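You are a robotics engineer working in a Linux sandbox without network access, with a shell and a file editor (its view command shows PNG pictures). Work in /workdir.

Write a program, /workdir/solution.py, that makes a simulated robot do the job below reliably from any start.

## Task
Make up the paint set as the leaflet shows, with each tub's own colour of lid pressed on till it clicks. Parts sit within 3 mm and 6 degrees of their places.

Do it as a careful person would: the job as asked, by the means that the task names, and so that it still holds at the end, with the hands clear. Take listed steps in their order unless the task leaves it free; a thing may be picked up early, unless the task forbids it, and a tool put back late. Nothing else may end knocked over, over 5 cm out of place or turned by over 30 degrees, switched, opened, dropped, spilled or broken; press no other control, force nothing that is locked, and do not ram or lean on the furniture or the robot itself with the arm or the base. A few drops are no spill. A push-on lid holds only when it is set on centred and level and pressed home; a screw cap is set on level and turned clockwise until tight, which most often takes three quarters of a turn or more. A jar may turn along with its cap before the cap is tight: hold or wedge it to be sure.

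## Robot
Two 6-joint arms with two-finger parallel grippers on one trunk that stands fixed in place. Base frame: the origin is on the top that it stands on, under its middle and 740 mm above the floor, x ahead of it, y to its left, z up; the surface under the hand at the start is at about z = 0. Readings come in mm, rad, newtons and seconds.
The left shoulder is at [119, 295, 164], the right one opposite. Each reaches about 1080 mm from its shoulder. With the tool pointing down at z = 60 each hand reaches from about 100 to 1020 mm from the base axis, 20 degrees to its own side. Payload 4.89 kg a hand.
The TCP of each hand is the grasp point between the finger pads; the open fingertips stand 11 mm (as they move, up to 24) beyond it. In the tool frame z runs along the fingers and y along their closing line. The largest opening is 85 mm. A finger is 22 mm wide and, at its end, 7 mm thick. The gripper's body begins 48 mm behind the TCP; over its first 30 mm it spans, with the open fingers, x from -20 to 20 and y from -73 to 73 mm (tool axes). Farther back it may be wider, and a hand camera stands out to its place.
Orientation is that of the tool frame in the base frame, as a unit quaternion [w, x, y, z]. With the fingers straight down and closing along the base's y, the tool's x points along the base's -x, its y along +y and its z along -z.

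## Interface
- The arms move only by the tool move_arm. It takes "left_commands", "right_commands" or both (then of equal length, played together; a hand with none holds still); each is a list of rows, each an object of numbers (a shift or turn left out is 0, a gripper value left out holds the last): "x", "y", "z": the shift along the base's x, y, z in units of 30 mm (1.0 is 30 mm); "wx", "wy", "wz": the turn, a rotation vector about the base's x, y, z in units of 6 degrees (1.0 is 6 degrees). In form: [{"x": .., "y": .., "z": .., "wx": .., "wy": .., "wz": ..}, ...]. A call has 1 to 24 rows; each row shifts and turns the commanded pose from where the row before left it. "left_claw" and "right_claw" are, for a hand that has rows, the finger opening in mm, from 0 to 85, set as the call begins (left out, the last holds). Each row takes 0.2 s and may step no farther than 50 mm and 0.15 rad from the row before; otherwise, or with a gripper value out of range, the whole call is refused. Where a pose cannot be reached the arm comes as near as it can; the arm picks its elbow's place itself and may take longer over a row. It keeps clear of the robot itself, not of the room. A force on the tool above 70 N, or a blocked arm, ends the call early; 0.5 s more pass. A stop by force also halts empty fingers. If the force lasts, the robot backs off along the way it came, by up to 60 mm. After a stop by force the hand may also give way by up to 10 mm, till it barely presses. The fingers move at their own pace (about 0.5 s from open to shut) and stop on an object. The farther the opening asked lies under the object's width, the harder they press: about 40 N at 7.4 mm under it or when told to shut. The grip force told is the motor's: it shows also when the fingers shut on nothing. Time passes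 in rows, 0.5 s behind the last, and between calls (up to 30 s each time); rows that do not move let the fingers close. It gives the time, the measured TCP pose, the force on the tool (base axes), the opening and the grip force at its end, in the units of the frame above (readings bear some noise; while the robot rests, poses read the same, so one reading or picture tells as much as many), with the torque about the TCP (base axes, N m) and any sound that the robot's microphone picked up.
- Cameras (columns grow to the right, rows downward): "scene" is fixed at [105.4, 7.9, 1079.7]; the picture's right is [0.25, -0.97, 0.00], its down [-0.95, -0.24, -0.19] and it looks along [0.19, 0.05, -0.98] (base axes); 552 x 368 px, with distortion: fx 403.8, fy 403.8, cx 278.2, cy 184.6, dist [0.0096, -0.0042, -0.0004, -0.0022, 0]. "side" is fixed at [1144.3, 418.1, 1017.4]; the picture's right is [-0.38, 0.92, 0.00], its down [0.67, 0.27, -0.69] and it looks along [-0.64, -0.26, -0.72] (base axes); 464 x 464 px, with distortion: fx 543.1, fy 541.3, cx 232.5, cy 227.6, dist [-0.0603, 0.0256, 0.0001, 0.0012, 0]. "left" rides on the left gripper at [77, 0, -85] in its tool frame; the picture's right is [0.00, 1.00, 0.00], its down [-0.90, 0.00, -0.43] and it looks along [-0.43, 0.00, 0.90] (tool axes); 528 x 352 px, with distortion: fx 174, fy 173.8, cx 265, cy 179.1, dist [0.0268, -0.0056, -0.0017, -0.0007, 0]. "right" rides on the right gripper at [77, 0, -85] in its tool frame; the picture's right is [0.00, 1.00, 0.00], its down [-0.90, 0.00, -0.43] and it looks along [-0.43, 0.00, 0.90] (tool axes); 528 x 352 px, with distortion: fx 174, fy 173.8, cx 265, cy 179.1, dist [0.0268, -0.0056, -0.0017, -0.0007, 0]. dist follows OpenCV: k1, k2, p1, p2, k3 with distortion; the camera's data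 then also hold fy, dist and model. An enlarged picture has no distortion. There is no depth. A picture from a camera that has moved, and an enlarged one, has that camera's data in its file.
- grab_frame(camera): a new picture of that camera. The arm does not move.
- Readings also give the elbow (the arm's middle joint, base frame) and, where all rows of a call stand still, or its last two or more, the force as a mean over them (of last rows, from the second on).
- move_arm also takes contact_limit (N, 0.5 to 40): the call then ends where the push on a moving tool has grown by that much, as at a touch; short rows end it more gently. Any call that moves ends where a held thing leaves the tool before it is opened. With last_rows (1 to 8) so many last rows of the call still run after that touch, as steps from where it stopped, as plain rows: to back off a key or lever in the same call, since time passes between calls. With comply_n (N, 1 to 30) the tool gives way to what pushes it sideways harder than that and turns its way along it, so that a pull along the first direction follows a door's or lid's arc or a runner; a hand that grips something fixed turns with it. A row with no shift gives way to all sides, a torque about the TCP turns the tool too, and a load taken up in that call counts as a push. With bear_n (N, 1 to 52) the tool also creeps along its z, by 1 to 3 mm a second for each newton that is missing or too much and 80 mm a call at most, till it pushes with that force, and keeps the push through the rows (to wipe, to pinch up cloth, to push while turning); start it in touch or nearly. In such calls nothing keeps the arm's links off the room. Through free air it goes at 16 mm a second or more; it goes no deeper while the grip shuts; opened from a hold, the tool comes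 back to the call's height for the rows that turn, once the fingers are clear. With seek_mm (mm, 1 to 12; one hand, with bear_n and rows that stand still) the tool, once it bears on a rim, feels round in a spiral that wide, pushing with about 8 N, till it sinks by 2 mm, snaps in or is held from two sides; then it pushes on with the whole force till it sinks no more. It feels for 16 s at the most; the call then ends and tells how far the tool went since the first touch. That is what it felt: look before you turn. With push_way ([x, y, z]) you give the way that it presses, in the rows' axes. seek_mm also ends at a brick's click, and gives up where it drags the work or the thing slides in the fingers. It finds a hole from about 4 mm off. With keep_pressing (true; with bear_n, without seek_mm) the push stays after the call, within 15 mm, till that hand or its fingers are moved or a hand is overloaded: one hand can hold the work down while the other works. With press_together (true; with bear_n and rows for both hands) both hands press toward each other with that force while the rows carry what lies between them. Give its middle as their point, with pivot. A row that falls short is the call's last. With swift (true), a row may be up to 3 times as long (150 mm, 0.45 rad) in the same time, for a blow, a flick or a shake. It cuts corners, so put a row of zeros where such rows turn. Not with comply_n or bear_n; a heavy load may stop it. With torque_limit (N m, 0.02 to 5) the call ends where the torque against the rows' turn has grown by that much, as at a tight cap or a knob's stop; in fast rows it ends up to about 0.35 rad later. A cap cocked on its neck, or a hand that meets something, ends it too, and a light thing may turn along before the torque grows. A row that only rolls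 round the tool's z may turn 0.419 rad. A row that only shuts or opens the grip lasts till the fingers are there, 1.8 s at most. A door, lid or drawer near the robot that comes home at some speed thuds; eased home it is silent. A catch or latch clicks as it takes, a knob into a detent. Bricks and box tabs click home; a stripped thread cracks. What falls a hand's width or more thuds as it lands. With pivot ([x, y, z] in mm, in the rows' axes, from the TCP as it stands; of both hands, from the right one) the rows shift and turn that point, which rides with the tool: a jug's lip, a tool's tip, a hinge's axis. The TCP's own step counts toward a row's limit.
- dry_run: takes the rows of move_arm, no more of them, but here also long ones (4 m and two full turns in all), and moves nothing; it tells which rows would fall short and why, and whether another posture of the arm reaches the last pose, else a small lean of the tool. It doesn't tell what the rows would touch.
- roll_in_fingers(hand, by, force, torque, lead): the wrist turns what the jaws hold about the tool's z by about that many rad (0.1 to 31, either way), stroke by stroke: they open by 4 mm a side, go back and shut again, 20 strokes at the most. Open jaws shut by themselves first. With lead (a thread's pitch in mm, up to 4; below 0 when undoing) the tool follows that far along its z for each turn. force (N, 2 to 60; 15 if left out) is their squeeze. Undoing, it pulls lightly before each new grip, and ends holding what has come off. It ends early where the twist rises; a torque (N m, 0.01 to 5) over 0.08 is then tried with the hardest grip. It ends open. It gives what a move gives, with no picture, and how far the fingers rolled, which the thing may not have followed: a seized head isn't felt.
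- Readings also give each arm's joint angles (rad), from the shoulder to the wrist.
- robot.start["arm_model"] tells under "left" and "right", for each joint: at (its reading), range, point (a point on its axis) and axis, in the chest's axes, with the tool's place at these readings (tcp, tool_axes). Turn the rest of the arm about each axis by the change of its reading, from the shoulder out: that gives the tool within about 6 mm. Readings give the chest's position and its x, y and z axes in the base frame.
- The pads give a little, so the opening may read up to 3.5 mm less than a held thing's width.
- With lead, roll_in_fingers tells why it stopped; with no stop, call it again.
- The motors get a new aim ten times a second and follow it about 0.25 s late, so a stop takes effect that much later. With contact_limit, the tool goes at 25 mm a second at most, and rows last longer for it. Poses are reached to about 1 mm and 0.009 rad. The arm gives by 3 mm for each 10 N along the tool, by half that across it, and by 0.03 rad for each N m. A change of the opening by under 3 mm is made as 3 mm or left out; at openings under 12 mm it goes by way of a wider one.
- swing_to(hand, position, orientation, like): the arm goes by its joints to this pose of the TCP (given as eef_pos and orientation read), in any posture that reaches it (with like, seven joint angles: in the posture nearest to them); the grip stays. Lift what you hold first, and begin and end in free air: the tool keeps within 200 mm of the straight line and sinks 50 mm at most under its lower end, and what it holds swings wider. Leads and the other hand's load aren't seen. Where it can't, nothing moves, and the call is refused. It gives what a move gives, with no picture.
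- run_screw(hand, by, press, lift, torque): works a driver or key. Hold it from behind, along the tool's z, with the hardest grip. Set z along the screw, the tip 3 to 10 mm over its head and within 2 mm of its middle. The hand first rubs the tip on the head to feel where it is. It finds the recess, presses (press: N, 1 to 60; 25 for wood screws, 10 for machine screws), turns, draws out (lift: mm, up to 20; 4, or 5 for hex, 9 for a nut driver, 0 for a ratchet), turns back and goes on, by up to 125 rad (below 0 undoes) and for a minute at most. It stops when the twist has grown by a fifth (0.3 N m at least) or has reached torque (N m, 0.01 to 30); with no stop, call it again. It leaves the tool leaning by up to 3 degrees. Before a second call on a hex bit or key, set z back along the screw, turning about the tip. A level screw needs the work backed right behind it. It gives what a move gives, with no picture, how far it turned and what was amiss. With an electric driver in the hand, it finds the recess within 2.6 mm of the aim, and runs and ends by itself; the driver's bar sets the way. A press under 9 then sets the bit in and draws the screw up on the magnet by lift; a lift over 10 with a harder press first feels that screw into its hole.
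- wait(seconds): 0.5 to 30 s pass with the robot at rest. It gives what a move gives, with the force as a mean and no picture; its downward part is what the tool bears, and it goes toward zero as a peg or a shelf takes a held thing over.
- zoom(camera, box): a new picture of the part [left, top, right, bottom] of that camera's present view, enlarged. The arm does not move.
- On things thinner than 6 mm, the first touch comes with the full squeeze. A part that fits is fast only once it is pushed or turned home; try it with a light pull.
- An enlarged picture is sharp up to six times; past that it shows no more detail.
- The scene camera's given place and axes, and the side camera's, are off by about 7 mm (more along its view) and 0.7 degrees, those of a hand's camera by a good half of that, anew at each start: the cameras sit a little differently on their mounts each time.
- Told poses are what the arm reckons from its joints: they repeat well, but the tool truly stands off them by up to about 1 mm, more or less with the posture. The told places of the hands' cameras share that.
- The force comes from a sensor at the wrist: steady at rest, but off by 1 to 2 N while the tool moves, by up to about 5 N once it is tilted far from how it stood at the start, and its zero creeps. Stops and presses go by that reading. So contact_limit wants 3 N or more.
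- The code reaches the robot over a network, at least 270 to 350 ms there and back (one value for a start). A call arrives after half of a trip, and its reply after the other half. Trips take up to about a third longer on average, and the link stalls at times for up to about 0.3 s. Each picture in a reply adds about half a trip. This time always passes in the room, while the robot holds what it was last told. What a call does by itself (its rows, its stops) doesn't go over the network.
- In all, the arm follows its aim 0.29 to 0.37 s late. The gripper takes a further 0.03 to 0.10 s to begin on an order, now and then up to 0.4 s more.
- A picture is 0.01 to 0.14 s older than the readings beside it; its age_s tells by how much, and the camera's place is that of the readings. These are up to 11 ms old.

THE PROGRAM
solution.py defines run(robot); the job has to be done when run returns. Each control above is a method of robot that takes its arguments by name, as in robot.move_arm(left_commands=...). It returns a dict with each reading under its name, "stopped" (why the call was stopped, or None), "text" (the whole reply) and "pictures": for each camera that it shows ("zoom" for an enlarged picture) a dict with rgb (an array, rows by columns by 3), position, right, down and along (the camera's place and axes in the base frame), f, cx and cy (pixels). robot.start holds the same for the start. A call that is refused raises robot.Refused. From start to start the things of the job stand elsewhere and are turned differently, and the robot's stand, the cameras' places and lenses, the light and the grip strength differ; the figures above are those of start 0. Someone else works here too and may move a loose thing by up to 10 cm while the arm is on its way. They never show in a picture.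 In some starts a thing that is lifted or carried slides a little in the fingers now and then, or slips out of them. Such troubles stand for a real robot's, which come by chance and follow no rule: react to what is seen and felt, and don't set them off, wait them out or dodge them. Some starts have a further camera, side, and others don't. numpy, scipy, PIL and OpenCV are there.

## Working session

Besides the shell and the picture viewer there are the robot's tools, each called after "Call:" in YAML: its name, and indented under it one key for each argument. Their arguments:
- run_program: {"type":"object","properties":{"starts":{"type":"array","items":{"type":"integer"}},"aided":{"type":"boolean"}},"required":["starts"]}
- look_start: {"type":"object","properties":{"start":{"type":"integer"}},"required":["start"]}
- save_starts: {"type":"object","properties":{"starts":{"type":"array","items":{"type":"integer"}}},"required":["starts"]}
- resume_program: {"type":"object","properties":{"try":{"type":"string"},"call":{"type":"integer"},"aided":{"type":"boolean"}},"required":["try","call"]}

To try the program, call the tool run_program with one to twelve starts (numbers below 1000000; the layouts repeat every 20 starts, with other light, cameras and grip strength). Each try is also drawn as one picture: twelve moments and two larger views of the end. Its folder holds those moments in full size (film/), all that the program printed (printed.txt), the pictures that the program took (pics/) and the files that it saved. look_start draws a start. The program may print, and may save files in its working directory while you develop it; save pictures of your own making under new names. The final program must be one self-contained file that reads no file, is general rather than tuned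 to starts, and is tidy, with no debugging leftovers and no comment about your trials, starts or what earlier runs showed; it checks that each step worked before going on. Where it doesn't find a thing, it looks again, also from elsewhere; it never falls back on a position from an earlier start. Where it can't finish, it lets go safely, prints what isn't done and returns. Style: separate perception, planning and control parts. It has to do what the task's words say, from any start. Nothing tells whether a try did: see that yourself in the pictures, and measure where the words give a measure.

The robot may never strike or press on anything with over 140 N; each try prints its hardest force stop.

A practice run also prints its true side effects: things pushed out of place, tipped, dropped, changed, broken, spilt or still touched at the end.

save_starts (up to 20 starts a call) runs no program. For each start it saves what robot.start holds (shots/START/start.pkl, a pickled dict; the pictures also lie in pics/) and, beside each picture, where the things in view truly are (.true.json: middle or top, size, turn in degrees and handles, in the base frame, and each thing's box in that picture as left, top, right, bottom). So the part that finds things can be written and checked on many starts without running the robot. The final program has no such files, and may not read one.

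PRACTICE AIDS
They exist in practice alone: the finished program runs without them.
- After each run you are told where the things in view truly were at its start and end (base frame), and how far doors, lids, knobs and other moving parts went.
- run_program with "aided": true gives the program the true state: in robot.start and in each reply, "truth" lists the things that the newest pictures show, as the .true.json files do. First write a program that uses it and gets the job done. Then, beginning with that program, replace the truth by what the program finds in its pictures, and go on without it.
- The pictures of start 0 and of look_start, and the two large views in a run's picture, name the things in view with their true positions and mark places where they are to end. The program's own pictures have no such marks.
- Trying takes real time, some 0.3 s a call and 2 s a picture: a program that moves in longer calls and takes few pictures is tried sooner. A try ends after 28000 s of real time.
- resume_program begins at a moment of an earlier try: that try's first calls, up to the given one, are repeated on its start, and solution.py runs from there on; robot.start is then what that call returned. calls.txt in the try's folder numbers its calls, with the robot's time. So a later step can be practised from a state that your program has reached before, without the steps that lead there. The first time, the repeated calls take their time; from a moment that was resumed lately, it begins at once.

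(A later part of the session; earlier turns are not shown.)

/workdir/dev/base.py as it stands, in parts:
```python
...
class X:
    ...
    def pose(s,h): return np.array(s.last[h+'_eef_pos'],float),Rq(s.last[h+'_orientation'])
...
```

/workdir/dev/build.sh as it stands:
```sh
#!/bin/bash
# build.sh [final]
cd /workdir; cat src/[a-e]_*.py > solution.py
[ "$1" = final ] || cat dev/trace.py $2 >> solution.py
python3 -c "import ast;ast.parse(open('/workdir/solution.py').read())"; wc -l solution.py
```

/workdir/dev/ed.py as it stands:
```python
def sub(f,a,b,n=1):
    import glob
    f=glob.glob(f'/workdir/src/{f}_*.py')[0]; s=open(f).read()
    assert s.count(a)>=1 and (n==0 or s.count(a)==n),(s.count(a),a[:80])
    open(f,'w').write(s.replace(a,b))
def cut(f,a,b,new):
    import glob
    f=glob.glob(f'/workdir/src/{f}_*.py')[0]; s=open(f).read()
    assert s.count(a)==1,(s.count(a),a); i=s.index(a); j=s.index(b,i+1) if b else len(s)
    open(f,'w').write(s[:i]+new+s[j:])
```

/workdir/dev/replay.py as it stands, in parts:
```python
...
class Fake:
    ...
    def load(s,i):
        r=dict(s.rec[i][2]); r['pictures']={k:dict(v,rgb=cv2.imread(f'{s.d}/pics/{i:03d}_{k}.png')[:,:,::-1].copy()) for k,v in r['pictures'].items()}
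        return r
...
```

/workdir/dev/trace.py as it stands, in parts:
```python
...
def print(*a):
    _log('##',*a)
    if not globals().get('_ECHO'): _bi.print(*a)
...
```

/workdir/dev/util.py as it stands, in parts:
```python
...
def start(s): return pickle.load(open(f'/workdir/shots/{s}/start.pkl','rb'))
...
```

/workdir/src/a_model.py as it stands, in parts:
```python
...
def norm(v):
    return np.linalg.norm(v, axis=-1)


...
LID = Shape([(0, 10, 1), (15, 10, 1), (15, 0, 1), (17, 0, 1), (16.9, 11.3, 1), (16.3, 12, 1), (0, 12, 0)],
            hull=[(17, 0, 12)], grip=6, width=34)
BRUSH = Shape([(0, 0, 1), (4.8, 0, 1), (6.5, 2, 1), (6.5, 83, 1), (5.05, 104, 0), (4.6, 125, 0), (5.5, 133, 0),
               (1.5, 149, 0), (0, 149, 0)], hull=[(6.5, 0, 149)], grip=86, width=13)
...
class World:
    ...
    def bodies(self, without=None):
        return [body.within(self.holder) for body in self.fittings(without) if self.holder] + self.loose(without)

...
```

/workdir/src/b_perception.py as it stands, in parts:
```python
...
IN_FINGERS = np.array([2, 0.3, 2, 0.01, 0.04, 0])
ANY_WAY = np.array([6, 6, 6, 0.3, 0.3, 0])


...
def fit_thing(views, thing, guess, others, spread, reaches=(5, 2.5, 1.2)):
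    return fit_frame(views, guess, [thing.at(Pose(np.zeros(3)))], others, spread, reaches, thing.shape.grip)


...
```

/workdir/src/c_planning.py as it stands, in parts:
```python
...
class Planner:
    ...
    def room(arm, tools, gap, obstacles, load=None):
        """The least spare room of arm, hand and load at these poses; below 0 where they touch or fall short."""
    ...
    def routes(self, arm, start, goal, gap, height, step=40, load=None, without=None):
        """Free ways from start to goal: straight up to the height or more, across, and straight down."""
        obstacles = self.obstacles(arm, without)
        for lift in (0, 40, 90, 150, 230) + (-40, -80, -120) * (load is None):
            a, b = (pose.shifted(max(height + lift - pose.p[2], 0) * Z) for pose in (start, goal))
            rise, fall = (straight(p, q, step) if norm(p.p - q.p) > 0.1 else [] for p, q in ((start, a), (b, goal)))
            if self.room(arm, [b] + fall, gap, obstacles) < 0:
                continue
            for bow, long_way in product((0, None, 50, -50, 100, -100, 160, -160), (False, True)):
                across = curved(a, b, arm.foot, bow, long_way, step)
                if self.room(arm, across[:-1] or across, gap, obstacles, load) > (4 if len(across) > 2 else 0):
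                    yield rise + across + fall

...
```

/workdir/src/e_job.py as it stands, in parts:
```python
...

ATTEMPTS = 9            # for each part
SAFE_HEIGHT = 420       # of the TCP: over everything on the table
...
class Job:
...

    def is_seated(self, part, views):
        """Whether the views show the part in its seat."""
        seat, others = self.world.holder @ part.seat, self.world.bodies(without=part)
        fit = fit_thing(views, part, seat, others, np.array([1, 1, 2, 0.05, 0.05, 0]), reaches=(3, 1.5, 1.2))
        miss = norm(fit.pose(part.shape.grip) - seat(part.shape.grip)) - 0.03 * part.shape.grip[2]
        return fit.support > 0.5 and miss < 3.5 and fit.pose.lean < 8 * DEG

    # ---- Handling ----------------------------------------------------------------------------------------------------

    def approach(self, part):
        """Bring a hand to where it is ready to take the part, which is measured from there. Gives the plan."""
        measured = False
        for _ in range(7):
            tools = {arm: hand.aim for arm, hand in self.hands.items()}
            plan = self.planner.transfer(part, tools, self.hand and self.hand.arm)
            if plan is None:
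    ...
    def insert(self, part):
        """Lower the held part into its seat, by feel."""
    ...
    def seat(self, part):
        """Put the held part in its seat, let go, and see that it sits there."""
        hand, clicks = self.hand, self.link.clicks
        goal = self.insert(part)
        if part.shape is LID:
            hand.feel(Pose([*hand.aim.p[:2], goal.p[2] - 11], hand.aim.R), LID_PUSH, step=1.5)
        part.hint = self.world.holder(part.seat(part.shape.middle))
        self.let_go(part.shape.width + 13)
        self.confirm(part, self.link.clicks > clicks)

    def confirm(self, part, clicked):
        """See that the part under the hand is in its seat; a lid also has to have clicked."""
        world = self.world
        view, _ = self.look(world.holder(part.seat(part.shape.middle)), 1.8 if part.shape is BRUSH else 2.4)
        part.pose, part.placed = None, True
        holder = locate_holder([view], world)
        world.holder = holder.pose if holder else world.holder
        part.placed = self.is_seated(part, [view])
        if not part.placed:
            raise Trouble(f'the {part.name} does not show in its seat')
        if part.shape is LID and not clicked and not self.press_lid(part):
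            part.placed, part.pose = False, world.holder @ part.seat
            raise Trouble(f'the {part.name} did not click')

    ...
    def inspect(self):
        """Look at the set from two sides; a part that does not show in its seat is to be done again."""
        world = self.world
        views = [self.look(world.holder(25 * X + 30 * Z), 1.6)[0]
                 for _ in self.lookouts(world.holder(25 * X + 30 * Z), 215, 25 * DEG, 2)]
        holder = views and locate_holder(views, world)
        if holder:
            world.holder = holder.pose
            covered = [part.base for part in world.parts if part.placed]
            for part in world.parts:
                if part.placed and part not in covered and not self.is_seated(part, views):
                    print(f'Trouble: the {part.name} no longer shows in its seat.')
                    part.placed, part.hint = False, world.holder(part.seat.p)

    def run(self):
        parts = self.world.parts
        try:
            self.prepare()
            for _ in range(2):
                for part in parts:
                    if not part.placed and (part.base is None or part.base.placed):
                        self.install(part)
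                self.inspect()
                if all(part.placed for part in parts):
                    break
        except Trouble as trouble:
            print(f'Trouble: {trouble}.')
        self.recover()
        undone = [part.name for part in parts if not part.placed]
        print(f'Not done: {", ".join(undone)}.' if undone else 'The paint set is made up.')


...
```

```bash
cd /workdir; head -150 runs/008_start0/trace.txt | cut -c1-200; cat tmp/t4.py
```

```text
  [14] t23.3 survey: holder [346.8, 199.5, 0.0] lean0 yaw1 stand [578.2, 136.0, 0.0] lean0 yaw4 missing []
  [27] t55.0 calibrate: left [-2.3 -1.   8.2] [-0.2  -0.19 -0.05] holder [332.9, 198.1, 0.0] lean0 yaw1
  [27] t55.0 prepare: shift [-13.9  -1.3   0. ] strangers []
  [33] t62.3 measure: yellow tub [442.8, 306.5, 0.0] lean0 yaw0 sup1.00/97 TRUE [442.0, 307.0, 15.0] tilt0 z[0.0, 30.0]
    [36] t68.2 lim 5 [443.2, 306.4, 37.4] F [-0.2, -0.3, 0.0] gap 47.1 
  [38] t71.9 take: yellow tub left seat hold [-0.2  0.  37.6] pitch -0.2 gap 30.7
  [41] t74.1 measure_hold: [ 0.1 -0.1 37.6] pitch -0.2 sup0.99/83 TRUE [390.0, 230.0, 72.0] tilt0 z[57.0, 87.0]
  [42] t76.0 hover: goal [390.1 229.3  45.6] holder [332.7 198.2] 1.1 sup0.99/383
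    [43] t79.7 lim 4 [390.4, 229.0, 45.8] F [-0.2, -0.5, -0.1] gap 30.7 stopped in row 14 (left hand): touch; the commanded pose now l
  [46] t83.1 is_seated: yellow tub True off [ 0.2 -0.3 -1. ] lean 1.5 sup1.00/90 TRUE [390.0, 230.0, 23.0] tilt0 z[8.0, 38.0]
  [52] t90.6 measure: orange tub [377.6, -35.8, 0.0] lean0 yaw0 sup1.00/97 TRUE [378.0, -35.0, 15.0] tilt0 z[0.0, 30.0]
    [55] t96.5 lim 5 [377.5, -35.5, 37.0] F [-0.7, -0.2, -0.1] gap 47.1 
  [57] t100.2 take: orange tub left seat hold [ 0.2 -0.  36.8] pitch 0.2 gap 30.7
  [60] t103.6 measure_hold: [-0. -0. 38.] pitch -0.7 sup0.99/82 TRUE [335.0, 230.0, 71.0] tilt0 z[56.0, 86.0]
  [61] t105.5 hover: goal [332.3 227.1  46. ] holder [332.6 197.6] 1.0 sup0.96/336
    [62] t109.2 lim 4 [333.2, 227.5, 44.7] F [-0.8, 0.0, 1.1] gap 30.7 stopped in row 14 (left hand): touch; the commanded pose now l
  [65] t112.7 is_seated: orange tub True off [ 0.5 -0.9 -0.9] lean 1.7 sup0.98/90 TRUE [333.0, 228.0, 23.0] tilt0 z[8.0, 38.0]
  [82] t153.0 calibrate: right [-2.5 -3.8  4.9] [-0.06 -0.27  0.32] holder [332.8, 198.3, 0.0] lean0 yaw1
  [88] t160.5 measure: red tub [302.9, 315.8, 0.0] lean0 yaw0 sup1.00/96 TRUE [303.0, 316.0, 15.0] tilt0 z[0.0, 30.0]
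    [91] t166.4 lim 5 [302.7, 315.7, 36.5] F [-0.1, -0.1, 0.8] gap 47.1 
  [93] t170.0 take: red tub right seat hold [-0.   0.  36.7] pitch -0.1 gap 30.7
  [96] t172.3 measure_hold: [ 0.4 -0.3 36.9] pitch -0.4 sup0.96/85 TRUE [274.0, 225.0, 70.0] tilt0 z[55.0, 86.0]
  [97] t174.1 hover: goal [274.2 226.6  44.9] holder [332.5 198. ] 1.4 sup0.84/158
    [98] t177.8 lim 4 [273.9, 226.6, 44.9] F [-0.2, -0.1, 1.5] gap 30.7 stopped in row 14 (right hand): touch; the commanded pose now 
  [101] t181.3 is_seated: red tub True off [-0.1  0.2 -1.2] lean 1.7 sup1.00/90 TRUE [274.0, 226.0, 23.0] tilt0 z[8.0, 38.0]
  [107] t188.4 measure: purple tub [188.3, 285.1, 0.0] lean0 yaw0 sup0.83/96 TRUE [189.0, 285.0, 15.0] tilt0 z[0.0, 30.0]
    [110] t194.3 lim 5 [188.4, 285.2, 36.9] F [0.0, -0.5, 1.3] gap 47.7 
  [112] t197.9 take: purple tub right seat hold [ 0.1 -0.  37.1] pitch -0.2 gap 30.4
  [115] t201.1 measure_hold: [-0.7 -0.1 39. ] pitch -1.2 sup0.88/86 TRUE [392.0, 167.0, 71.0] tilt0 z[56.0, 87.0]
  [116] t202.9 hover: goal [390.1 170.3  46.9] holder [332.7 198.1] 1.3 sup0.75/183
    [117] t206.7 lim 4 [390.8, 170.8, 45.3] F [0.0, 0.0, 1.5] gap 30.4 stopped in row 14 (right hand): touch; the commanded pose now 
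  [120] t210.1 is_seated: purple tub True off [-1.3  1.  -1.8] lean 3.2 sup0.86/92 TRUE [391.0, 170.0, 23.0] tilt0 z[8.0, 38.0]
  [131] t239.0 measure: blue tub [509.0, 329.1, 0.0] lean0 yaw0 sup1.00/96 TRUE [509.0, 329.0, 15.0] tilt0 z[0.0, 30.0]
    [134] t244.8 lim 5 [509.3, 329.0, 37.2] F [0.1, 0.3, 0.0] gap 47.7 
  [136] t248.5 take: blue tub left seat hold [ 0.5  0.  37.4] pitch -0.3 gap 30.4
  [139] t251.7 measure_hold: [ 0.5 -0.2 37.7] pitch -0.4 sup0.88/84 TRUE [332.0, 169.0, 71.0] tilt0 z[56.0, 86.0]
  [140] t253.5 hover: goal [333.5 167.8  45.7] holder [332.6 197.7] 1.1 sup0.91/225
    [141] t257.2 lim 4 [333.9, 168.1, 45.4] F [0.3, -0.1, 0.7] gap 30.4 stopped in row 14 (left hand): touch; the commanded pose now l
  [144] t260.6 is_seated: blue tub True off [-0.7  0.8 -0.8] lean 2.5 sup0.98/90 TRUE [334.0, 168.0, 23.0] tilt0 z[8.0, 38.0]
  [150] t267.5 measure: green tub [221.5, 56.0, 0.0] lean0 yaw0 sup1.00/97 TRUE [222.0, 56.0, 15.0] tilt0 z[0.0, 30.0]
    [153] t273.4 lim 5 [221.4, 55.5, 37.2] F [0.2, 0.1, 0.0] gap 47.1 
  [155] t277.0 take: green tub left seat hold [ 0.5  0.  37.4] pitch -0.2 gap 30.7
  [158] t279.5 measure_hold: [ 0.6 -0.3 37.6] pitch -0.2 sup0.98/84 TRUE [276.0, 165.0, 71.0] tilt0 z[55.0, 86.0]
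  [159] t281.2 hover: goal [275.9 166.5  45.6] holder [332.8 197.7] 1.1 sup0.87/193
    [160] t285.0 lim 4 [276.4, 166.1, 45.5] F [-0.1, 0.2, 0.5] gap 30.7 stopped in row 14 (left hand): touch; the commanded pose now l
  [163] t288.4 is_seated: green tub True off [ 0.2  0.5 -1.1] lean 1.9 sup0.98/89 TRUE [276.0, 166.0, 23.0] tilt0 z[8.0, 38.0]
  [169] t296.6 measure: yellow lid [299.2, -255.1, 0.0] lean0 yaw0 sup1.00/52 TRUE [299.0, -255.0, 6.0] tilt0 z[0.0, 12.0]
    [172] t302.4 lim 5 [298.6, -254.8, 25.8] F [0.5, -0.2, 0.1] gap 50.5 
  [174] t306.0 take: yellow lid left seat hold [-0.5  0.  25.8] pitch 0.0 gap 34.1
  [177] t311.1 measure_hold: [ 0.3 -0.1 25.3] pitch 1.8 sup1.00/33 TRUE [391.0, 229.0, 62.0] tilt0 z[56.0, 68.0]
  [178] t312.9 hover: goal [390.9 228.9  56.3] holder [332.4 198.4] 1.0 sup0.93/104
    [179] t315.1 lim 4 [392.0, 229.4, 62.4] F [-0.5, -0.9, 0.2] gap 34.1 stopped in row 7 (left hand): touch; the commanded pose now li
  [183] t318.5 measure_hold: [ 0.2 -0.1 25.5] pitch 1.2 sup1.00/33 TRUE [391.0, 229.0, 61.0] tilt2 z[54.0, 68.0]
  [184] t320.2 hover: goal [390.2 229.1  56.5] holder [332.1 198.3] 1.1 sup0.96/102
    [185] t322.7 lim 4 [390.4, 228.7, 57.5] F [0.2, 0.4, -0.7] gap 34.1 heard: snap stopped in row 8 (left hand): touch; the commanded pose now li
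    [186] t324.9 lim 16 [390.9, 228.7, 57.3] F [0.7, -0.2, 1.3] gap 34.1 stopped in row 7 (left hand): touch; the commanded pose now li
  [189] t328.3 is_seated: yellow lid True off [-1.   0.2  2.8] lean 1.6 sup1.00/30 TRUE [390.0, 229.0, 37.0] tilt0 z[31.0, 43.0]
  [195] t336.7 measure: orange lid [436.6, -266.5, 0.0] lean0 yaw0 sup1.00/51 TRUE [437.0, -266.0, 6.0] tilt0 z[0.0, 12.0]
    [198] t342.6 lim 5 [436.4, -266.7, 26.3] F [0.0, -0.2, -0.3] gap 49.6 
  [200] t346.2 take: orange lid left seat hold [ 0.1  0.  25.5] pitch 0.0 gap 34.1
  [203] t351.7 measure_hold: [ 0.5  0.4 25.8] pitch 2.7 sup0.97/32 TRUE [331.0, 228.0, 62.0] tilt0 z[56.0, 68.0]
  [204] t353.6 hover: goal [333.1 226.6  56.7] holder [332.3 197.8] 0.9 sup0.95/116
    [205] t356.1 lim 4 [333.0, 226.5, 57.6] F [2.0, 0.6, -0.7] gap 34.1 heard: snap stopped in row 8 (left hand): touch; the commanded pose now li
    [206] t358.2 lim 16 [332.8, 226.4, 57.0] F [0.2, 0.2, 1.2] gap 34.1 stopped in row 7 (left hand): touch; the commanded pose now li
  [209] t361.6 is_seated: orange lid True off [-0.3 -0.1  1.5] lean 3.0 sup1.00/29 TRUE [332.0, 227.0, 37.0] tilt0 z[31.0, 43.0]
  [215] t369.9 measure: red lid [526.2, -209.8, 0.0] lean0 yaw0 sup1.00/52 TRUE [527.0, -210.0, 6.0] tilt0 z[0.0, 12.0]
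    [218] t375.8 lim 5 [526.1, -210.5, 25.9] F [-0.3, -0.5, -0.3] gap 50.5 
  [220] t379.4 take: red lid left seat hold [ 0.4  0.  26. ] pitch 0.1 gap 33.5
  [223] t384.7 measure_hold: [ 0.7  0.  25.9] pitch 2.0 sup1.00/33 TRUE [273.0, 226.0, 62.0] tilt0 z[56.0, 68.0]
  [224] t386.6 hover: goal [274.6 225.5  56.9] holder [331.8 197.4] 1.1 sup0.79/102
    [225] t389.1 lim 4 [275.2, 225.7, 57.6] F [-0.2, -0.3, -1.4] gap 33.5 heard: snap stopped in row 8 (left hand): touch; the commanded pose now li
    [226] t391.1 lim 16 [275.5, 225.3, 57.5] F [-0.1, -0.5, 1.7] gap 33.5 stopped in row 6 (left hand): touch; the commanded pose now li
  [229] t394.5 is_seated: red lid True off [-0.4  0.3  2.3] lean 2.8 sup1.00/29 TRUE [274.0, 226.0, 37.0] tilt0 z[31.0, 43.0]
  [235] t402.4 measure: purple lid [371.4, -125.8, 0.0] lean0 yaw0 sup1.00/52 TRUE [372.0, -126.0, 6.0] tilt0 z[0.0, 12.0]
    [238] t408.3 lim 5 [371.6, -125.3, 26.3] F [0.6, 0.4, 0.4] gap 49.6 
  [240] t411.9 take: purple lid left seat hold [-0.3 -0.  26.5] pitch 0.1 gap 33.5
  [243] t415.6 measure_hold: [-0.1 -0.3 29.4] pitch 1.0 sup0.91/33 TRUE [390.0, 168.0, 60.0] tilt1 z[54.0, 66.0]
  [244] t417.4 hover: goal [391.7 169.3  60.4] holder [332.5 197.7] 1.5 sup0.78/88
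    [245] t419.7 lim 4 [392.0, 168.9, 64.9] F [0.8, 0.1, -0.7] gap 33.5 stopped in row 7 (left hand): touch; the commanded pose now li
    [246] t422.4 lim 16 [392.0, 168.8, 60.5] F [0.0, 0.8, 1.6] gap 33.5 heard: snap stopped in row 9 (left hand): touch; the commanded pose now li
  [249] t425.9 is_seated: purple lid True off [ 0.2 -0.2  0.2] lean 1.2 sup1.00/29 TRUE [392.0, 169.0, 37.0] tilt0 z[31.0, 43.0]
  [255] t433.4 measure: blue lid [265.6, -15.1, 0.0] lean0 yaw0 sup1.00/52 TRUE [266.0, -15.0, 6.0] tilt0 z[0.0, 12.0]
    [258] t439.3 lim 5 [265.7, -15.4, 25.6] F [-0.4, 0.0, -0.5] gap 50.5 
  [260] t442.9 take: blue lid left seat hold [ 0.2  0.  25.8] pitch 0.2 gap 33.5
  [263] t445.8 measure_hold: [ 0.6 -0.2 25.8] pitch 1.4 sup0.91/33 TRUE [334.0, 167.0, 62.0] tilt0 z[56.0, 68.0]
  [264] t447.6 hover: goal [334.2 167.4  56.7] holder [332.4 197.8] 1.2 sup0.81/113
    [265] t450.1 lim 4 [334.6, 167.1, 57.4] F [-0.3, -0.2, -1.0] gap 33.5 heard: snap stopped in row 8 (left hand): touch; the commanded pose now li
    [266] t452.1 lim 16 [335.0, 167.0, 57.3] F [0.2, 0.5, 0.9] gap 33.5 stopped in row 6 (left hand): touch; the commanded pose now li
  [269] t455.5 is_seated: blue lid True off [0.4 0.  0.2] lean 1.4 sup1.00/30 TRUE [334.0, 168.0, 37.0] tilt0 z[31.0, 43.0]
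  [275] t462.9 measure: green lid [465.1, -118.8, 0.0] lean0 yaw0 sup0.96/51 TRUE [465.0, -119.0, 6.0] tilt0 z[0.0, 12.0]
    [278] t468.8 lim 5 [464.3, -118.8, 25.8] F [0.2, -0.4, 0.1] gap 49.6 
  [280] t472.6 take: green lid left seat hold [-0.1  0.  25.9] pitch -0.1 gap 33.5
  [283] t477.6 measure_hold: [ 0.1 -0.2 25.8] pitch 0.3 sup0.97/32 TRUE [275.0, 167.0, 62.0] tilt0 z[56.0, 69.0]
  [284] t479.4 hover: goal [275.  166.4  56.8] holder [332.1 197.6] 1.2 sup0.88/113
    [285] t481.9 lim 4 [275.4, 166.7, 57.6] F [0.0, -0.2, -0.6] gap 33.5 heard: snap stopped in row 8 (left hand): touch; the commanded pose now li
    [286] t484.0 lim 16 [275.8, 166.2, 57.0] F [0.7, -0.1, 1.0] gap 33.5 stopped in row 6 (left hand): touch; the commanded pose now li
  [289] t487.5 is_seated: green lid True off [0.2 0.1 0.7] lean 1.5 sup1.00/29 TRUE [276.0, 166.0, 37.0] tilt0 z[31.0, 43.0]
  [295] t494.6 measure: brush [490.7, -42.5, 8.0] lean0 yaw0 sup1.00/46 TRUE [491.0, -42.0, 83.0] tilt0 z[8.0, 157.0]
    [298] t500.5 lim 5 [490.9, -42.5, 114.6] F [-0.5, -0.3, -0.1] gap 28.8 
  [300] t504.5 take: brush left seat hold [ -0.4  -0.  106.8] pitch 0.3 gap 12.7
  [303] t508.0 measure_hold: [6.000e-01 1.000e-01 1.046e+02] pitch 0.7 sup1.00/97 TRUE [447.0, 230.0, 131.0] tilt0 z[56.0, 205.0]
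  [304] t509.8 hover: goal [447.4 229.5 112.5] holder [332.4 198.2] 1.1 sup0.78/135
    [305] t513.4 lim 4 [448.0, 229.8, 114.9] F [0.1, 0.1, 0.0] gap 12.7 stopped in row 14 (left hand): touch; the commanded pose now l
  [308] t516.8 is_seated: brush True off [ 3.2 -1.1  2.6] lean 2.6 sup0.92/37 TRUE [446.0, 231.0, 83.0] tilt0 z[8.0, 157.0]
  [315] t527.7 is_seated: yellow lid False off [-0.8 -0.5  3. ] lean 10.0 sup0.89/81 TRUE [390.0, 229.0, 37.0] tilt0 z[31.0, 43.0]
## Trouble: the yellow lid no longer shows in its seat.
  [315] t527.7 is_seated: orange lid False off [-0.8 -0.1  2.8] lean 15.0 sup0.89/75 TRUE [332.0, 227.0, 37.0] tilt0 z[31.0, 43.0]
## Trouble: the orange lid no longer shows in its seat.
  [315] t527.7 is_seated: red lid False off [-0.7 -0.1  0.8] lean 12.1 sup0.94/54 TRUE [274.0, 226.0, 37.0] tilt0 z[31.0, 43.0]
## Trouble: the red lid no longer shows in its seat.
  [315] t527.7 is_seated: purple lid False off [0.5 0.3 1.1] lean 13.7 sup0.94/63 TRUE [392.0, 169.0, 37.0] tilt0 z[31.0, 43.0]
## Trouble: the purple lid no longer shows in its seat.
  [315] t527.7 is_seated: blue lid False off [0.8 0.9 1.9] lean 11.8 sup0.86/78 TRUE [334.0, 168.0, 37.0] tilt0 z[31.0, 43.0]
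## Trouble: the blue lid no longer shows in its seat.
  [315] t527.7 is_seated: green lid True off [0.6 1.1 2.4] lean 6.8 sup0.80/81 TRUE [276.0, 166.0, 37.0] tilt0 z[31.0, 43.0]
  [315] t527.7 is_seated: brush True off [ 2.9 -0.1  2.4] lean 1.9 sup0.96/115 TRUE [446.0, 231.0, 83.0] tilt0 z[8.0, 157.0]
  [327] t544.6 examine: yellow lid hint [379. 207.  16.] -> [392.1, 226.1, 31.9] lean37 yaw133 TRUE [390.0, 229.0, 37.0] tilt0 z[31.0, 43.0]
## Trouble: the yellow lid is not as it was seen.
  [347] t584.1 examine: yellow lid hint [401. 207.  16.] -> [386.0, 228.0, 32.0] lean42 yaw4 TRUE [390.0, 229.0, 37.0] tilt0 z[31.0, 43.0]
  [356] t617.5 measure: yellow lid [392.8, 229.1, 28.7] lean8 yaw4 sup0.83/41 TRUE [390.0, 229.0, 37.0] tilt0 z[31.0, 43.0]
    [359] t623.7 lim 5 [389.6, 228.9, 57.4] F [-0.4, 0.5, -0.6] gap 49.9 
  [361] t627.1 take: yellow lid left seat hold [ 2.9 -0.  29. ] pitch -19.7 gap 34.1
  [364] t629.4 measure_hold: [ 6.  -0.4 25.8] pitch -8.2 sup0.82/28 TRUE [387.0, 229.0, 64.0] tilt8 z[55.0, 73.0]
## Trouble: the yellow lid cannot be seated as it is held.
    [370] t639.5 lim 4 [332.0, -0.8, 50.5] F [0.1, 0.5, 0.7] gap 34.1 stopped in row 10 (left hand): touch; the commanded pose now l
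  [372] t642.9 set_down: done
## Trouble: the yellow lid is not as it was seen.
## Trouble: the yellow lid is not as it was seen.
## Trouble: the yellow lid is not as it was seen.
## Trouble: the yellow lid is not as it was seen.
## Trouble: the yellow lid is not as it was seen.
## Trouble: the yellow lid is not as it was seen.
## Trouble: the yellow lid is not as it was seen.
  [434] t720.6 examine: orange lid hint [373. 195.  16.] -> None TRUE [349.0, 202.0, 37.0] tilt0 z[31.0, 43.0]
  [447] t741.4 examine: orange lid hint [327. 194.  16.] -> [347.0, 206.0, 34.7] lean70 yaw-65 TRUE [349.0, 202.0, 37.0] tilt0 z[31.0, 43.0]
## Trouble: the orange lid could not be approached.
## Trouble: the orange lid could not be approached.
## Trouble: the orange lid could not be approached.
  [555] MOVED purple lid [425. 132.   0.] -> [417. 121.   0.]
## Trouble: the orange lid could not be approached.
## Trouble: the orange lid could not be approached.
## Trouble: the orange lid could not be approached.
## Trouble: the orange lid could not be approached.
## Trouble: the orange lid could not be approached.
## Trouble: the orange lid could not be approached.
  [702] MOVED purple lid [411. 118.   0.] -> [424. 108.   0.]
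  [712] t1497.7 examine: red lid hint [311. 196.  16.] -> [290.5, 209.5, 34.4] lean32 yaw21 TRUE [292.0, 210.0, 37.0] tilt0 z[31.0, 43.0]
## Trouble: the red lid is not as it was seen.
  [731] t1529.5 examine: red lid hint [316. 212.  16.] -> [292.1, 207.0, 34.3] lean57 yaw83 TRUE [292.0, 210.0, 37.0] tilt0 z[31.0, 43.0]
## Trouble: the red lid is not as it was seen.
import sys; sys.path.insert(0,'dev')
from lib import *
# kinematics against logged joints
L=pickle.load(open('runs/004_start0/log.pkl','rb'))+pickle.load(open('runs/006_start0/log.pkl','rb'))
A={'left':Arm('left',(60,420)),'right':Arm('right',(60,-420))}
print([ (round(A[l['hand']].posture(Pose(l['pos'],l['R']))[2],2),round(l['q'][6],2)) if A[l['hand']].posture(Pose(l['pos'],l['R'])) else ('none',l['q'][6]) for l in L[::3] if l['hand'] in A])
print(CAMERA.R.T)
for s in range(10):
    S=start(s); T={}
    for k in (s,s+20,s+40): T.update(truth(k))
    w=World(); t=time.time()
    pic=S['pictures']['scene']; sol=[A[h].solid(Pose(S[h+'_eef_pos'],Rq(S[h+'_orientation']))) for h in A]
    st=locate_stand(View(pic,told(pic),[])); lf=T['leaflet']; yaw=(lf['yaw']+90)*DEG
    print(s,'stand',st and (st.p-(np.array(lf['centre'])*[1,1,0]-96*heading(yaw)),round(np.degrees(bearing(st.R[:,0])-yaw),1)),round(time.time()-t,1))
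    # planning on the truth
    w.stand=Pose(np.array(lf['centre'])*[1,1,0]-96*heading(yaw),rotation(yaw*Z)); h=T['paint holder']; R=rotation(h['yaw']*DEG*Z); w.holder=Pose(np.array(h['centre'])*[1,1,0]-R@[24.5,0,0],R)
    for p in w.parts[:-1]:
        n=p.name.replace(' tub',' paint tub').replace(' lid',' tub lid'); p.pose=Pose(np.array(T[n]['centre'])*[1,1,0]) if n in T else None
    w.move(w.block,Pose(np.array(T['brush block']['centre'])*[1,1,0]))
    P=Planner(w,list(A.values())); tools={a:a.parked() for a in A.values()}; act=None; out=[]; t=time.time()
    for p in w.parts:
        if p.pose is None: out.append('??'); continue
        pl=P.transfer(p,tools,act)
        if pl is None: out.append('NONE'); continue
        if act not in (None,pl.arm):
            if next(P.routes(act,tools[act],act.parked(),46,340),None) is None: out.append('nopark')
            tools[act]=act.parked()
        act=pl.arm; hold=pl.grasp.inverse()@p.pose; r1=next(P.routes(act,tools[act],pl.ready,pl.opening,TRAVEL_HEIGHT),None)
        p.pose=None; g=P.seating(act,p,hold,pl.grasp) if pl.to_seat else P.resting(act,p,hold,pl.grasp)
        a=pl.grasp.shifted((CARRY_HEIGHT-lowest(p.shape,pl.grasp@hold))*Z); b=g.shifted((CARRY_HEIGHT-(p.seat.p[2] if pl.to_seat else 0))*Z)
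        r2=next(P.routes(act,a,b,p.shape.width,b.p[2],28,hold(p.shape.surface)),None)
        out.append(f"{act.side[0]}{'' if pl.to_seat else '!'}p{np.degrees(upright_pitch(hold)):.0f}:{r1 and len(r1)}/{r2 and len(r2)}z{r2 and round(max(q.p[2] for q in r2)-b.p[2])}")
        tools[act]=g.shifted(70*Z); p.placed=True
    print('   ',*out,round(time.time()-t,1))
```

```bash
cd /workdir; sed -n 150,260p runs/008_start0/trace.txt | cut -c1-170 | uniq -c | head -90; python3 tmp/t4.py 2>&1 | tail -22 | cut -c1-250
```

```text
      1 ## Trouble: the red lid is not as it was seen.
      1   [746] MOVED purple lid [424. 113.   0.] -> [419. 122.   0.]
      1   [755] t1582.0 examine: red lid hint [301. 231.  16.] -> [292.0, 210.3, 31.3] lean1 yaw113 TRUE [292.0, 210.0, 37.0] tilt0 z[31.0, 43.0]
      1 ## Trouble: the red lid is not as it was seen.
      1   [774] t1614.4 examine: red lid hint [303. 232.  16.] -> [292.2, 210.6, 31.3] lean1 yaw113 TRUE [292.0, 210.0, 37.0] tilt0 z[31.0, 43.0]
      1 ## Trouble: the red lid is not as it was seen.
      1   [793] t1645.1 examine: red lid hint [313. 221.  16.] -> [290.7, 214.6, 32.3] lean46 yaw-77 TRUE [292.0, 210.0, 37.0] tilt0 z[31.0, 43.0]
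      1   [799] t1658.9 measure: red lid [292.5, 209.6, 32.3] lean1 yaw-76 sup1.00/46 TRUE [292.0, 210.0, 37.0] tilt0 z[31.0, 43.0]
      1 ## Trouble: the red lid is not as it was seen.
      1   [816] t1684.2 examine: red lid hint [280. 231.  16.] -> [294.5, 212.1, 41.2] lean141 yaw26 TRUE [292.0, 210.0, 37.0] tilt0 z[31.0, 43.0]
      1   [819] MOVED purple lid [413. 120.   0.] -> [428. 121.   0.]
      1 ## Trouble: the red lid is not as it was seen.
      1   [830] MOVED purple lid [422. 118.   0.] -> [411. 114.   0.]
      1   [840] t1729.0 examine: red lid hint [271. 197.  16.] -> None TRUE [292.0, 210.0, 37.0] tilt0 z[31.0, 43.0]
      1   [849] MOVED purple lid [411. 114.   0.] -> [416. 126.   0.]
      1   [849] t1748.8 survey: holder [344.5, 172.4, 0.0] lean0 yaw-9 stand [563.8, 134.5, 0.0] lean0 yaw4 missing ['red lid', 'blue lid']
      1   [862] t1773.8 examine: red lid hint [282. 190.  16.] -> [296.0, 211.3, 33.5] lean54 yaw-166 TRUE [292.0, 210.0, 37.0] tilt0 z[31.0, 43.0]
      1 ## Trouble: the red lid is not as it was seen.
      1   [881] t1803.8 examine: red lid hint [280. 190.  16.] -> [293.3, 207.1, 33.0] lean42 yaw117 TRUE [292.0, 210.0, 37.0] tilt0 z[31.0, 43.0]
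      1   [889] MOVED purple lid [412. 109.   0.] -> [429.  93.  -0.]
      1 ## Trouble: the red lid is not as it was seen.
      1   [896] MOVED purple lid [429.  93.  -0.] -> [420. 106.   0.]
      1   [906] t1859.3 examine: red lid hint [306. 191.  16.] -> [294.2, 211.6, 42.3] lean161 yaw28 TRUE [292.0, 210.0, 37.0] tilt0 z[31.0, 43.0]
      1 ## Trouble: the red lid is not as it was seen.
      1 ## Trouble: no way was found to take the purple lid.
      1   [925] t1896.2 examine: purple lid hint [414. 114.  16.] -> [405.9, 124.8, 33.0] lean56 yaw-145 TRUE [409.0, 121.0, 37.0] tilt55 z[14.0, 59.0]
      1 ## Trouble: the purple lid is not as it was seen.
      7 ## Trouble: no way was found to take the purple lid.
      1   [956] MOVED yellow lid [330.  -0.   0.] -> [336. -20.   0.]
      1   [960] MOVED yellow lid [336. -20.   0.] -> [326. -13.   0.]
      1   [969] MOVED yellow lid [326. -13.   0.] -> [337.  -2.   0.]
      1   [969] t1999.2 survey: holder [344.5, 172.4, 0.0] lean0 yaw-9 stand [563.8, 134.5, 0.0] lean0 yaw4 missing ['red lid', 'blue lid']
      1   [982] t2024.0 examine: blue lid hint [339. 116.  16.] -> [344.4, 143.8, 32.5] lean48 yaw-173 TRUE [341.0, 142.0, 37.0] tilt0 z[31.0, 43.0]
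      1   [986] MOVED purple lid [416. 125.   0.] -> [435. 128.   0.]
      1   [989] t2041.6 measure: blue lid [341.9, 142.4, 30.4] lean4 yaw-167 sup0.89/46 TRUE [341.0, 142.0, 37.0] tilt0 z[31.0, 43.0]
      1   [992] MOVED purple lid [435. 128.   0.] -> [422. 121.   0.]
      1 ## Trouble: the blue lid is not as it was seen.
      1   [1009] t2073.8 examine: blue lid hint [361. 153.  16.] -> [340.1, 138.7, 41.1] lean141 yaw-90 TRUE [341.0, 142.0, 37.0] tilt0 z[31.0, 43.0]
      1   [1012] MOVED purple lid [421. 124.  -0.] -> [412. 113.  -0.]
      1 ## Trouble: the blue lid is not as it was seen.
      1   [1023] MOVED purple lid [410. 116.  -0.] -> [419. 126.  -0.]
      1   [1032] t2114.4 examine: blue lid hint [352. 162.  16.] -> [339.1, 146.0, 37.5] lean103 yaw117 TRUE [341.0, 142.0, 37.0] tilt0 z[31.0, 43.0]
      1   [1044] t2156.9 measure: blue lid [339.3, 144.9, 37.3] lean63 yaw-64 sup0.91/35 TRUE [341.0, 142.0, 37.0] tilt0 z[31.0, 43.0]
      1     [1047] t2163.8 lim 5 [350.9, 130.2, 59.9] F [3.3, -0.7, -0.9] gap 50.5 
      1     [1049] t2167.0 lim None [351.4, 130.0, 93.2] F [3.1, -0.6, -1.3] gap 23.6 stopped in row 3 (right hand): the held thing left the tool; the commanded pose is now the m
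      1 ## Trouble: the blue lid slipped out of the fingers.
      1   [1053] MOVED purple lid [419. 126.  -0.] -> [414. 115.  -0.]
      1   [1057] MOVED purple lid [414. 115.  -0.] -> [413. 126.  -0.]
      1   [1067] t2197.8 examine: blue lid hint [330. 164.  16.] -> [339.5, 138.0, 34.0] lean61 yaw73 TRUE [341.0, 143.0, 37.0] tilt0 z[31.0, 43.0]
      1   [1070] MOVED purple lid [413. 126.  -0.] -> [413.  96.   0.]
      1 ## Trouble: the blue lid is not as it was seen.
      1     [1076] dry right hand would fall short: row 3 (row 3: joint 3 at its end (1 is at the shoulder); short by 11.0 mm and 0.0 rad; another posture of the arm reaches the 
      1     [1077] dry right hand would fall short: row 3 (row 3: joint 3 at its end (1 is at the shoulder); short by 11.0 mm and 0.0 rad; another posture of the arm reaches the 
      1     [1078] dry right hand would fall short: row 3 (row 3: joint 3 at its end (1 is at the shoulder); short by 11.0 mm and 0.0 rad; another posture of the arm reaches the 
      1     [1079] dry right hand would fall short: row 3 (row 3: joint 3 at its end (1 is at the shoulder); short by 11.0 mm and 0.0 rad; another posture of the arm reaches the 
      1 ## Trouble: the right hand has no free way to [342. 142. 220.].
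      4 ## Trouble: the right hand has no free way to [-204. -659.  340.].
      1     [1080] dry right hand would fall short: row 3 (row 3: joint 3 at its end (1 is at the shoulder); short by 8.0 mm and 0.0 rad; another posture of the arm reaches the l
      1     [1081] dry right hand would fall short: row 3 (row 3: joint 3 at its end (1 is at the shoulder); short by 8.0 mm and 0.0 rad; another posture of the arm reaches the l
      1     [1082] dry right hand would fall short: row 3 (row 3: joint 3 at its end (1 is at the shoulder); short by 8.0 mm and 0.0 rad; another posture of the arm reaches the l
      1     [1083] dry right hand would fall short: row 3 (row 3: joint 3 at its end (1 is at the shoulder); short by 8.0 mm and 0.0 rad; another posture of the arm reaches the l
      1 ## Trouble: the right hand has no free way to [369. 119. 215.].
      1 ## Not done: yellow lid, orange lid, red lid, purple lid, blue lid.
      1 END t2217.9 calls 1083 cpu 439
 [-0.9   0.   -0.43]
 [-0.43  0.    0.9 ]]
0 stand (array([16.12,  2.02,  0.  ]), np.float64(-0.5)) 0.7
    lp0:30/4z0 lp0:13/10z0 rp0:74/4z0 rp0:9/9z0 lp0:33/9z0 lp0:10/5z0 lp0:17/18z0 lp0:18/19z0 lp0:17/19z0 lp0:15/11z0 lp0:11/7z0 lp0:13/17z0 lp0:11/10z0 2.8
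1 stand (array([ 14.12, -11.27,   0.  ]), np.float64(0.0)) 0.5
    lp0:27/12z0 rp-12:None/10z0 rp0:14/10z0 rp0:12/11z0 rp0:12/6z0 rp0:10/7z0 rp0:11/9z0 rp0:17/18z0 rp-12:10/7z0 rp0:12/14z0 rp0:17/17z0 rp-12:17/21z0 rp0:8/13z0 3.4
2 stand (array([-8.38,  8.27,  0.  ]), np.float64(0.0)) 0.5
    lp0:40/9z0 lp0:10/4z0 lp0:12/6z0 rp0:70/11z0 rp0:20/7z0 lp0:29/11z0 lp0:9/7z0 lp0:11/10z0 lp0:9/4z0 lp0:11/5z0 lp0:12/11z0 lp0:11/11z0 lp0:9/4z0 3.1
3 stand (array([-2.76, -2.43,  0.  ]), np.float64(-0.5)) 0.6
    rp0:75/8z0 rp0:13/10z0 rp0:11/8z0 rp0:13/7z0 rp0:13/11z0 rp0:13/10z0 rp0:15/11z0 rp0:10/9z0 rp0:15/16z0 rp0:17/13z0 rp0:11/11z0 lp0:67/16z0 lp0:14/9z0 3.2
4 stand (array([-0.06,  6.15,  0.  ]), np.float64(0.0)) 0.5
    rp0:66/10z0 rp0:13/8z0 rp0:12/10z0 rp0:10/12z0 rp0:13/9z0 rp0:11/5z0 rp0:15/8z0 rp-12:11/9z0 rp0:11/6z0 rp0:13/7z0 rp0:14/15z0 rp0:8/4z0 rp0:9/6z0 2.7
5 stand (array([-5.76, -0.07,  0.  ]), np.float64(0.5)) 0.5
    lp0:43/11z0 rp0:75/10z0 rp0:13/12z0 rp0:16/10z0 rp0:13/12z0 rp0:13/11z0 rp0:9/8z0 rp0:15/15z0 rp0:18/20z0 rp0:15/11z0 rp0:10/7z0 rp0:16/16z0 rp0:13/11z0 2.8
6 stand (array([-2.01, -1.07,  0.  ]), np.float64(0.0)) 0.5
    rp0:58/12z0 rp0:10/5z0 rp0:16/14z0 rp0:16/14z0 rp0:16/14z0 rp0:16/14z0 rp0:10/8z0 rp0:14/12z0 rp0:9/7z0 rp0:11/11z0 lp0:68/7z0 lp0:12/7z0 lp0:8/13z0 2.8
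7 stand (array([17.87,  3.48,  0.  ]), np.float64(-0.5)) 0.5
    rp0:61/10z0 rp0:11/6z0 rp0:11/5z0 rp0:12/13z0 rp0:13/8z0 rp0:13/8z0 rp0:17/11z0 rp0:9/8z0 rp0:8/4z0 rp0:14/8z0 rp0:9/8z0 lp0:None/16z0 lp0:9/4z0 3.2
8 stand (array([13.25,  8.5 ,  0.  ]), np.float64(0.0)) 0.5
    rp0:70/9z0 rp0:11/5z0 rp0:10/7z0 rp0:12/10z0 rp0:13/8z0 rp0:11/8z0 rp-12:14/8z0 rp12:11/9z0 rp0:12/12z0 lp0:73/14z0 lp0:12/12z0 lp0:15/28z40 lp0:12/6z0 4.4
9 stand (array([ 2.44, -1.15,  0.  ]), np.float64(-1.0)) 0.6
    lp24:44/6z0 lp0:13/9z0 rp0:None/9z0 rp0:10/9z0 rp0:15/11z0 rp0:11/9z0 rp0:16/9z0 lp0:67/11z0 lp0:11/12z0 lp0:13/7z0 lp12:11/8z0 rp0:72/5z0 rp0:8/5z0 4.6
```

```bash
cd /workdir; cat > tmp/e1.py <<'EOF'
import sys; sys.path.insert(0,'dev')
from ed import *
sub('b',"ANY_WAY = np.array([6, 6, 6, 0.3, 0.3, 0])\n","IN_SEAT = np.array([1, 1, 1.5, 0, 0, 0])\nANY_WAY = np.array([6, 6, 6, 0.3, 0.3, 0])\n")
cut('e','    def is_seated(','    # ---- Handling','''    def is_seated(self, part, views):
        """Whether the views show the part in its seat."""
        seat, others = self.world.holder @ part.seat, self.world.bodies(without=part)
        wobble = np.array([0, 0, 0, 0.03, 0.03, 0]) * (part.shape is BRUSH)
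        fit = fit_thing(views, part, seat, others, IN_SEAT + wobble, reaches=(3, 1.5, 1.2))
        miss = norm(fit.pose(part.shape.grip) - seat(part.shape.grip)) - 0.03 * part.shape.grip[2]
        return fit.support > 0.55 and miss < 4.5

''')
sub('e',"        part.placed = self.is_seated(part, [view])\n","        part.placed = self.is_seated(part, [view]) or clicked\n")
sub('e',"self.confirm(part, self.link.clicks > clicks)","self.confirm(part, part.shape is LID and self.link.clicks > clicks)")
sub('e',"""                    part.placed, part.hint = False, world.holder(part.seat.p)
""","")
sub('e',"ATTEMPTS = 9 ","ATTEMPTS = 4 ")
sub('e',"            for _ in range(2):\n                for part in parts:","            for _ in range(1):\n                for part in parts:")
sub('c',"            if self.room(arm, [b] + fall, gap, obstacles) < 0:","            if None in map(arm.posture, rise) or self.room(arm, [b] + fall, gap, obstacles) < 0:")
EOF
python3 tmp/e1.py; dev/build.sh; python3 - <<'EOF'
import pickle
S=pickle.load(open('/workdir/shots/0/start.pkl','rb'))
print(S['arm_model']['right']['range'])
EOF
```

```text
1730 solution.py
[[-2.96706, 2.96706], [-1.65806, 1.95477], [0.0, 0.0], [0.03491, 2.86234], [-1.15192, 4.76475], [-2.96706, 2.96706], [-3.05433, 3.05433]]
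```

Call:
run_program:
  starts: [1,2,3]
  aided: true

```text
start 1: the program ran to its end; ended at 679 s after 385 calls; force stops 0; side effects: none; picture: runs/009_start1/film.png
truly, at the start (base frame, mm): paint holder middle [188.0, 152.0, 19.0], turned 150.0 degrees; red paint tub middle [444.0, 269.0, 15.0], turned 7.0 degrees; orange paint tub middle [181.0, 385.0, 15.0], turned 114.0 degrees; yellow paint tub middle [395.0, 345.0, 15.0], turned 78.0 degrees; green paint tub middle [205.0, 309.0, 15.0], turned -95.0 degrees; blue paint tub middle [383.0, 130.0, 15.0], turned -116.0 degrees; purple paint tub middle [465.0, 163.0, 15.0], turned 65.0 degrees; chubby brush middle [400.0, 4.0, 83.0], turned -110.0 degrees; red tub lid middle [119.0, -40.0, 6.0], turned 165.0 degrees; orange tub lid middle [506.0, -110.0, 6.0], turned -179.0 degrees; yellow tub lid middle [291.0, -60.0, 6.0], turned -67.0 degrees; green tub lid middle [535.0, -2.0, 6.0], turned 143.0 degrees; blue tub lid middle [441.0, -198.0, 6.0], turned -83.0 degrees; purple tub lid middle [253.0, -173.0, 6.0], turned 42.0 degrees; leaflet middle [634.0, 255.0, 133.0], turned -93.0 degrees; brush block middle [400.0, 4.0, 18.0], turned -110.0 degrees
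truly, at the end (base frame, mm): paint holder middle [188.0, 152.0, 19.0], turned 151.0 degrees; red paint tub middle [245.0, 85.0, 23.0], turned 7.0 degrees; orange paint tub middle [181.0, 385.0, 15.0], turned 114.0 degrees; yellow paint tub middle [144.0, 142.0, 23.0], turned 19.0 degrees; green paint tub middle [274.0, 137.0, 23.0], turned -110.0 degrees; blue paint tub middle [224.0, 166.0, 23.0], turned -130.0 degrees; purple paint tub middle [173.0, 195.0, 23.0], turned 95.0 degrees; chubby brush middle [95.0, 170.0, 83.0], turned -65.0 degrees; red tub lid middle [245.0, 85.0, 37.0], turned -175.0 degrees; orange tub lid middle [506.0, -110.0, 6.0], turned -179.0 degrees; yellow tub lid middle [144.0, 142.0, 37.0], turned -37.0 degrees; green tub lid middle [535.0, -2.0, 6.0], turned 143.0 degrees; blue tub lid middle [224.0, 166.0, 37.0], turned -23.0 degrees; purple tub lid middle [173.0, 195.0, 37.0], turned 71.0 degrees; brush block middle [400.0, 4.0, 18.0], turned -110.0 degrees; leaflet middle [634.0, 255.0, 133.0], turned -93.0 degrees
Trouble: the right hand has no free way to [187. 372. 175.].
Trouble: the right hand has no free way to [193. 378. 175.].
Trouble: the right hand has no free way to [195. 386. 175.].
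Trouble: the right hand has no free way to [187. 356. 200.].
Trouble: the green tub does not show in its seat.
Trouble: no way was found to take the green tub.
Trouble: no way was found to take the green tub.
Trouble: no way was found to take the green tub.
Trouble: the yellow lid does not go into its seat.
Trouble: the fingers did not close on the red lid.
Trouble: the red lid is not as it was seen.
Not done: orange tub, green tub, orange lid, green lid.

start 2: the program ran to its end; ended at 563 s after 319 calls; force stops 0; side effects: none; picture: runs/009_start2/film.png
truly, at the start (base frame, mm): paint holder middle [360.0, 0.0, 19.0], turned -90.0 degrees; red paint tub middle [382.0, 240.0, 15.0], turned 35.0 degrees; orange paint tub middle [499.0, 40.0, 15.0], turned 41.0 degrees; yellow paint tub middle [498.0, 175.0, 15.0], turned -100.0 degrees; green paint tub middle [443.0, 345.0, 15.0], turned -140.0 degrees; blue paint tub middle [146.0, 17.0, 15.0], turned 146.0 degrees; purple paint tub middle [312.0, 273.0, 15.0], turned -97.0 degrees; chubby brush middle [486.0, -79.0, 83.0], turned -87.0 degrees; red tub lid middle [490.0, 115.0, 6.0], turned -67.0 degrees; orange tub lid middle [213.0, -185.0, 6.0], turned 104.0 degrees; yellow tub lid middle [225.0, 33.0, 6.0], turned 1.0 degrees; green tub lid middle [289.0, -209.0, 6.0], turned -118.0 degrees; blue tub lid middle [286.0, -276.0, 6.0], turned -159.0 degrees; purple tub lid middle [219.0, -57.0, 6.0], turned 156.0 degrees; leaflet middle [674.0, 93.0, 133.0], turned -87.0 degrees; sealed thickener tub middle [720.0, 540.0, 40.0], turned -78.0 degrees
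truly, at the end (base frame, mm): paint holder middle [360.0, 0.0, 19.0], turned -90.0 degrees; red paint tub middle [390.0, 82.0, 23.0], turned 19.0 degrees; orange paint tub middle [390.0, 24.0, 23.0], turned 25.0 degrees; yellow paint tub middle [390.0, -35.0, 23.0], turned -117.0 degrees; green paint tub middle [330.0, 81.0, 23.0], turned 174.0 degrees; blue paint tub middle [330.0, 23.0, 23.0], turned 116.0 degrees; purple paint tub middle [330.0, -35.0, 23.0], turned -127.0 degrees; chubby brush middle [390.0, -90.0, 83.0], turned -87.0 degrees; red tub lid middle [390.0, 82.0, 37.0], turned -83.0 degrees; orange tub lid middle [390.0, 24.0, 37.0], turned 119.0 degrees; yellow tub lid middle [390.0, -35.0, 37.0], turned 16.0 degrees; green tub lid middle [330.0, 81.0, 37.0], turned -88.0 degrees; blue tub lid middle [330.0, 23.0, 37.0], turned -143.0 degrees; purple tub lid middle [330.0, -35.0, 37.0], turned 171.0 degrees; brush block middle [486.0, -79.0, 18.0], turned -87.0 degrees; leaflet middle [674.0, 93.0, 133.0], turned -87.0 degrees
The paint set is made up.

start 3: the program ran to its end; ended at 529 s after 298 calls; force stops 0; side effects: none; picture: runs/009_start3/film.png
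truly, at the start (base frame, mm): paint holder middle [235.0, 129.0, 19.0], turned -57.0 degrees; red paint tub middle [423.0, 220.0, 15.0], turned 121.0 degrees; orange paint tub middle [504.0, 229.0, 15.0], turned -41.0 degrees; yellow paint tub middle [257.0, 322.0, 15.0], turned -47.0 degrees; green paint tub middle [401.0, 275.0, 15.0], turned 165.0 degrees; blue paint tub middle [487.0, 105.0, 15.0], turned 11.0 degrees; purple paint tub middle [418.0, 49.0, 15.0], turned -11.0 degrees; chubby brush middle [515.0, -67.0, 83.0], turned -95.0 degrees; red tub lid middle [361.0, -196.0, 6.0], turned 178.0 degrees; orange tub lid middle [287.0, -77.0, 6.0], turned -154.0 degrees; yellow tub lid middle [207.0, -154.0, 6.0], turned -94.0 degrees; green tub lid middle [220.0, -239.0, 6.0], turned 125.0 degrees; blue tub lid middle [407.0, -69.0, 6.0], turned 4.0 degrees; purple tub lid middle [437.0, -210.0, 6.0], turned -70.0 degrees; sealed thickener tub middle [720.0, 590.0, 40.0], turned -78.0 degrees; brush block middle [515.0, -67.0, 18.0], turned -95.0 degrees
truly, at the end (base frame, mm): paint holder middle [235.0, 129.0, 19.0], turned -57.0 degrees; red paint tub middle [215.0, 214.0, 23.0], turned 135.0 degrees; orange paint tub middle [247.0, 166.0, 23.0], turned -27.0 degrees; yellow paint tub middle [279.0, 118.0, 23.0], turned -62.0 degrees; green paint tub middle [165.0, 181.0, 23.0], turned 179.0 degrees; blue paint tub middle [197.0, 132.0, 23.0], turned 41.0 degrees; purple paint tub middle [229.0, 85.0, 23.0], turned 3.0 degrees; chubby brush middle [309.0, 71.0, 83.0], turned -96.0 degrees; red tub lid middle [215.0, 214.0, 37.0], turned -137.0 degrees; orange tub lid middle [247.0, 166.0, 37.0], turned -139.0 degrees; yellow tub lid middle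 [279.0, 118.0, 37.0], turned -65.0 degrees; green tub lid middle [165.0, 181.0, 37.0], turned -160.0 degrees; blue tub lid middle [407.0, -69.0, 6.0], turned 4.0 degrees; purple tub lid middle [229.0, 85.0, 37.0], turned 5.0 degrees; brush block middle [515.0, -67.0, 18.0], turned -95.0 degrees
Trouble: the blue tub does not show in its seat.
Trouble: no way was found to take the blue tub.
Trouble: no way was found to take the blue tub.
Trouble: no way was found to take the blue tub.
Not done: blue tub, blue lid.
```

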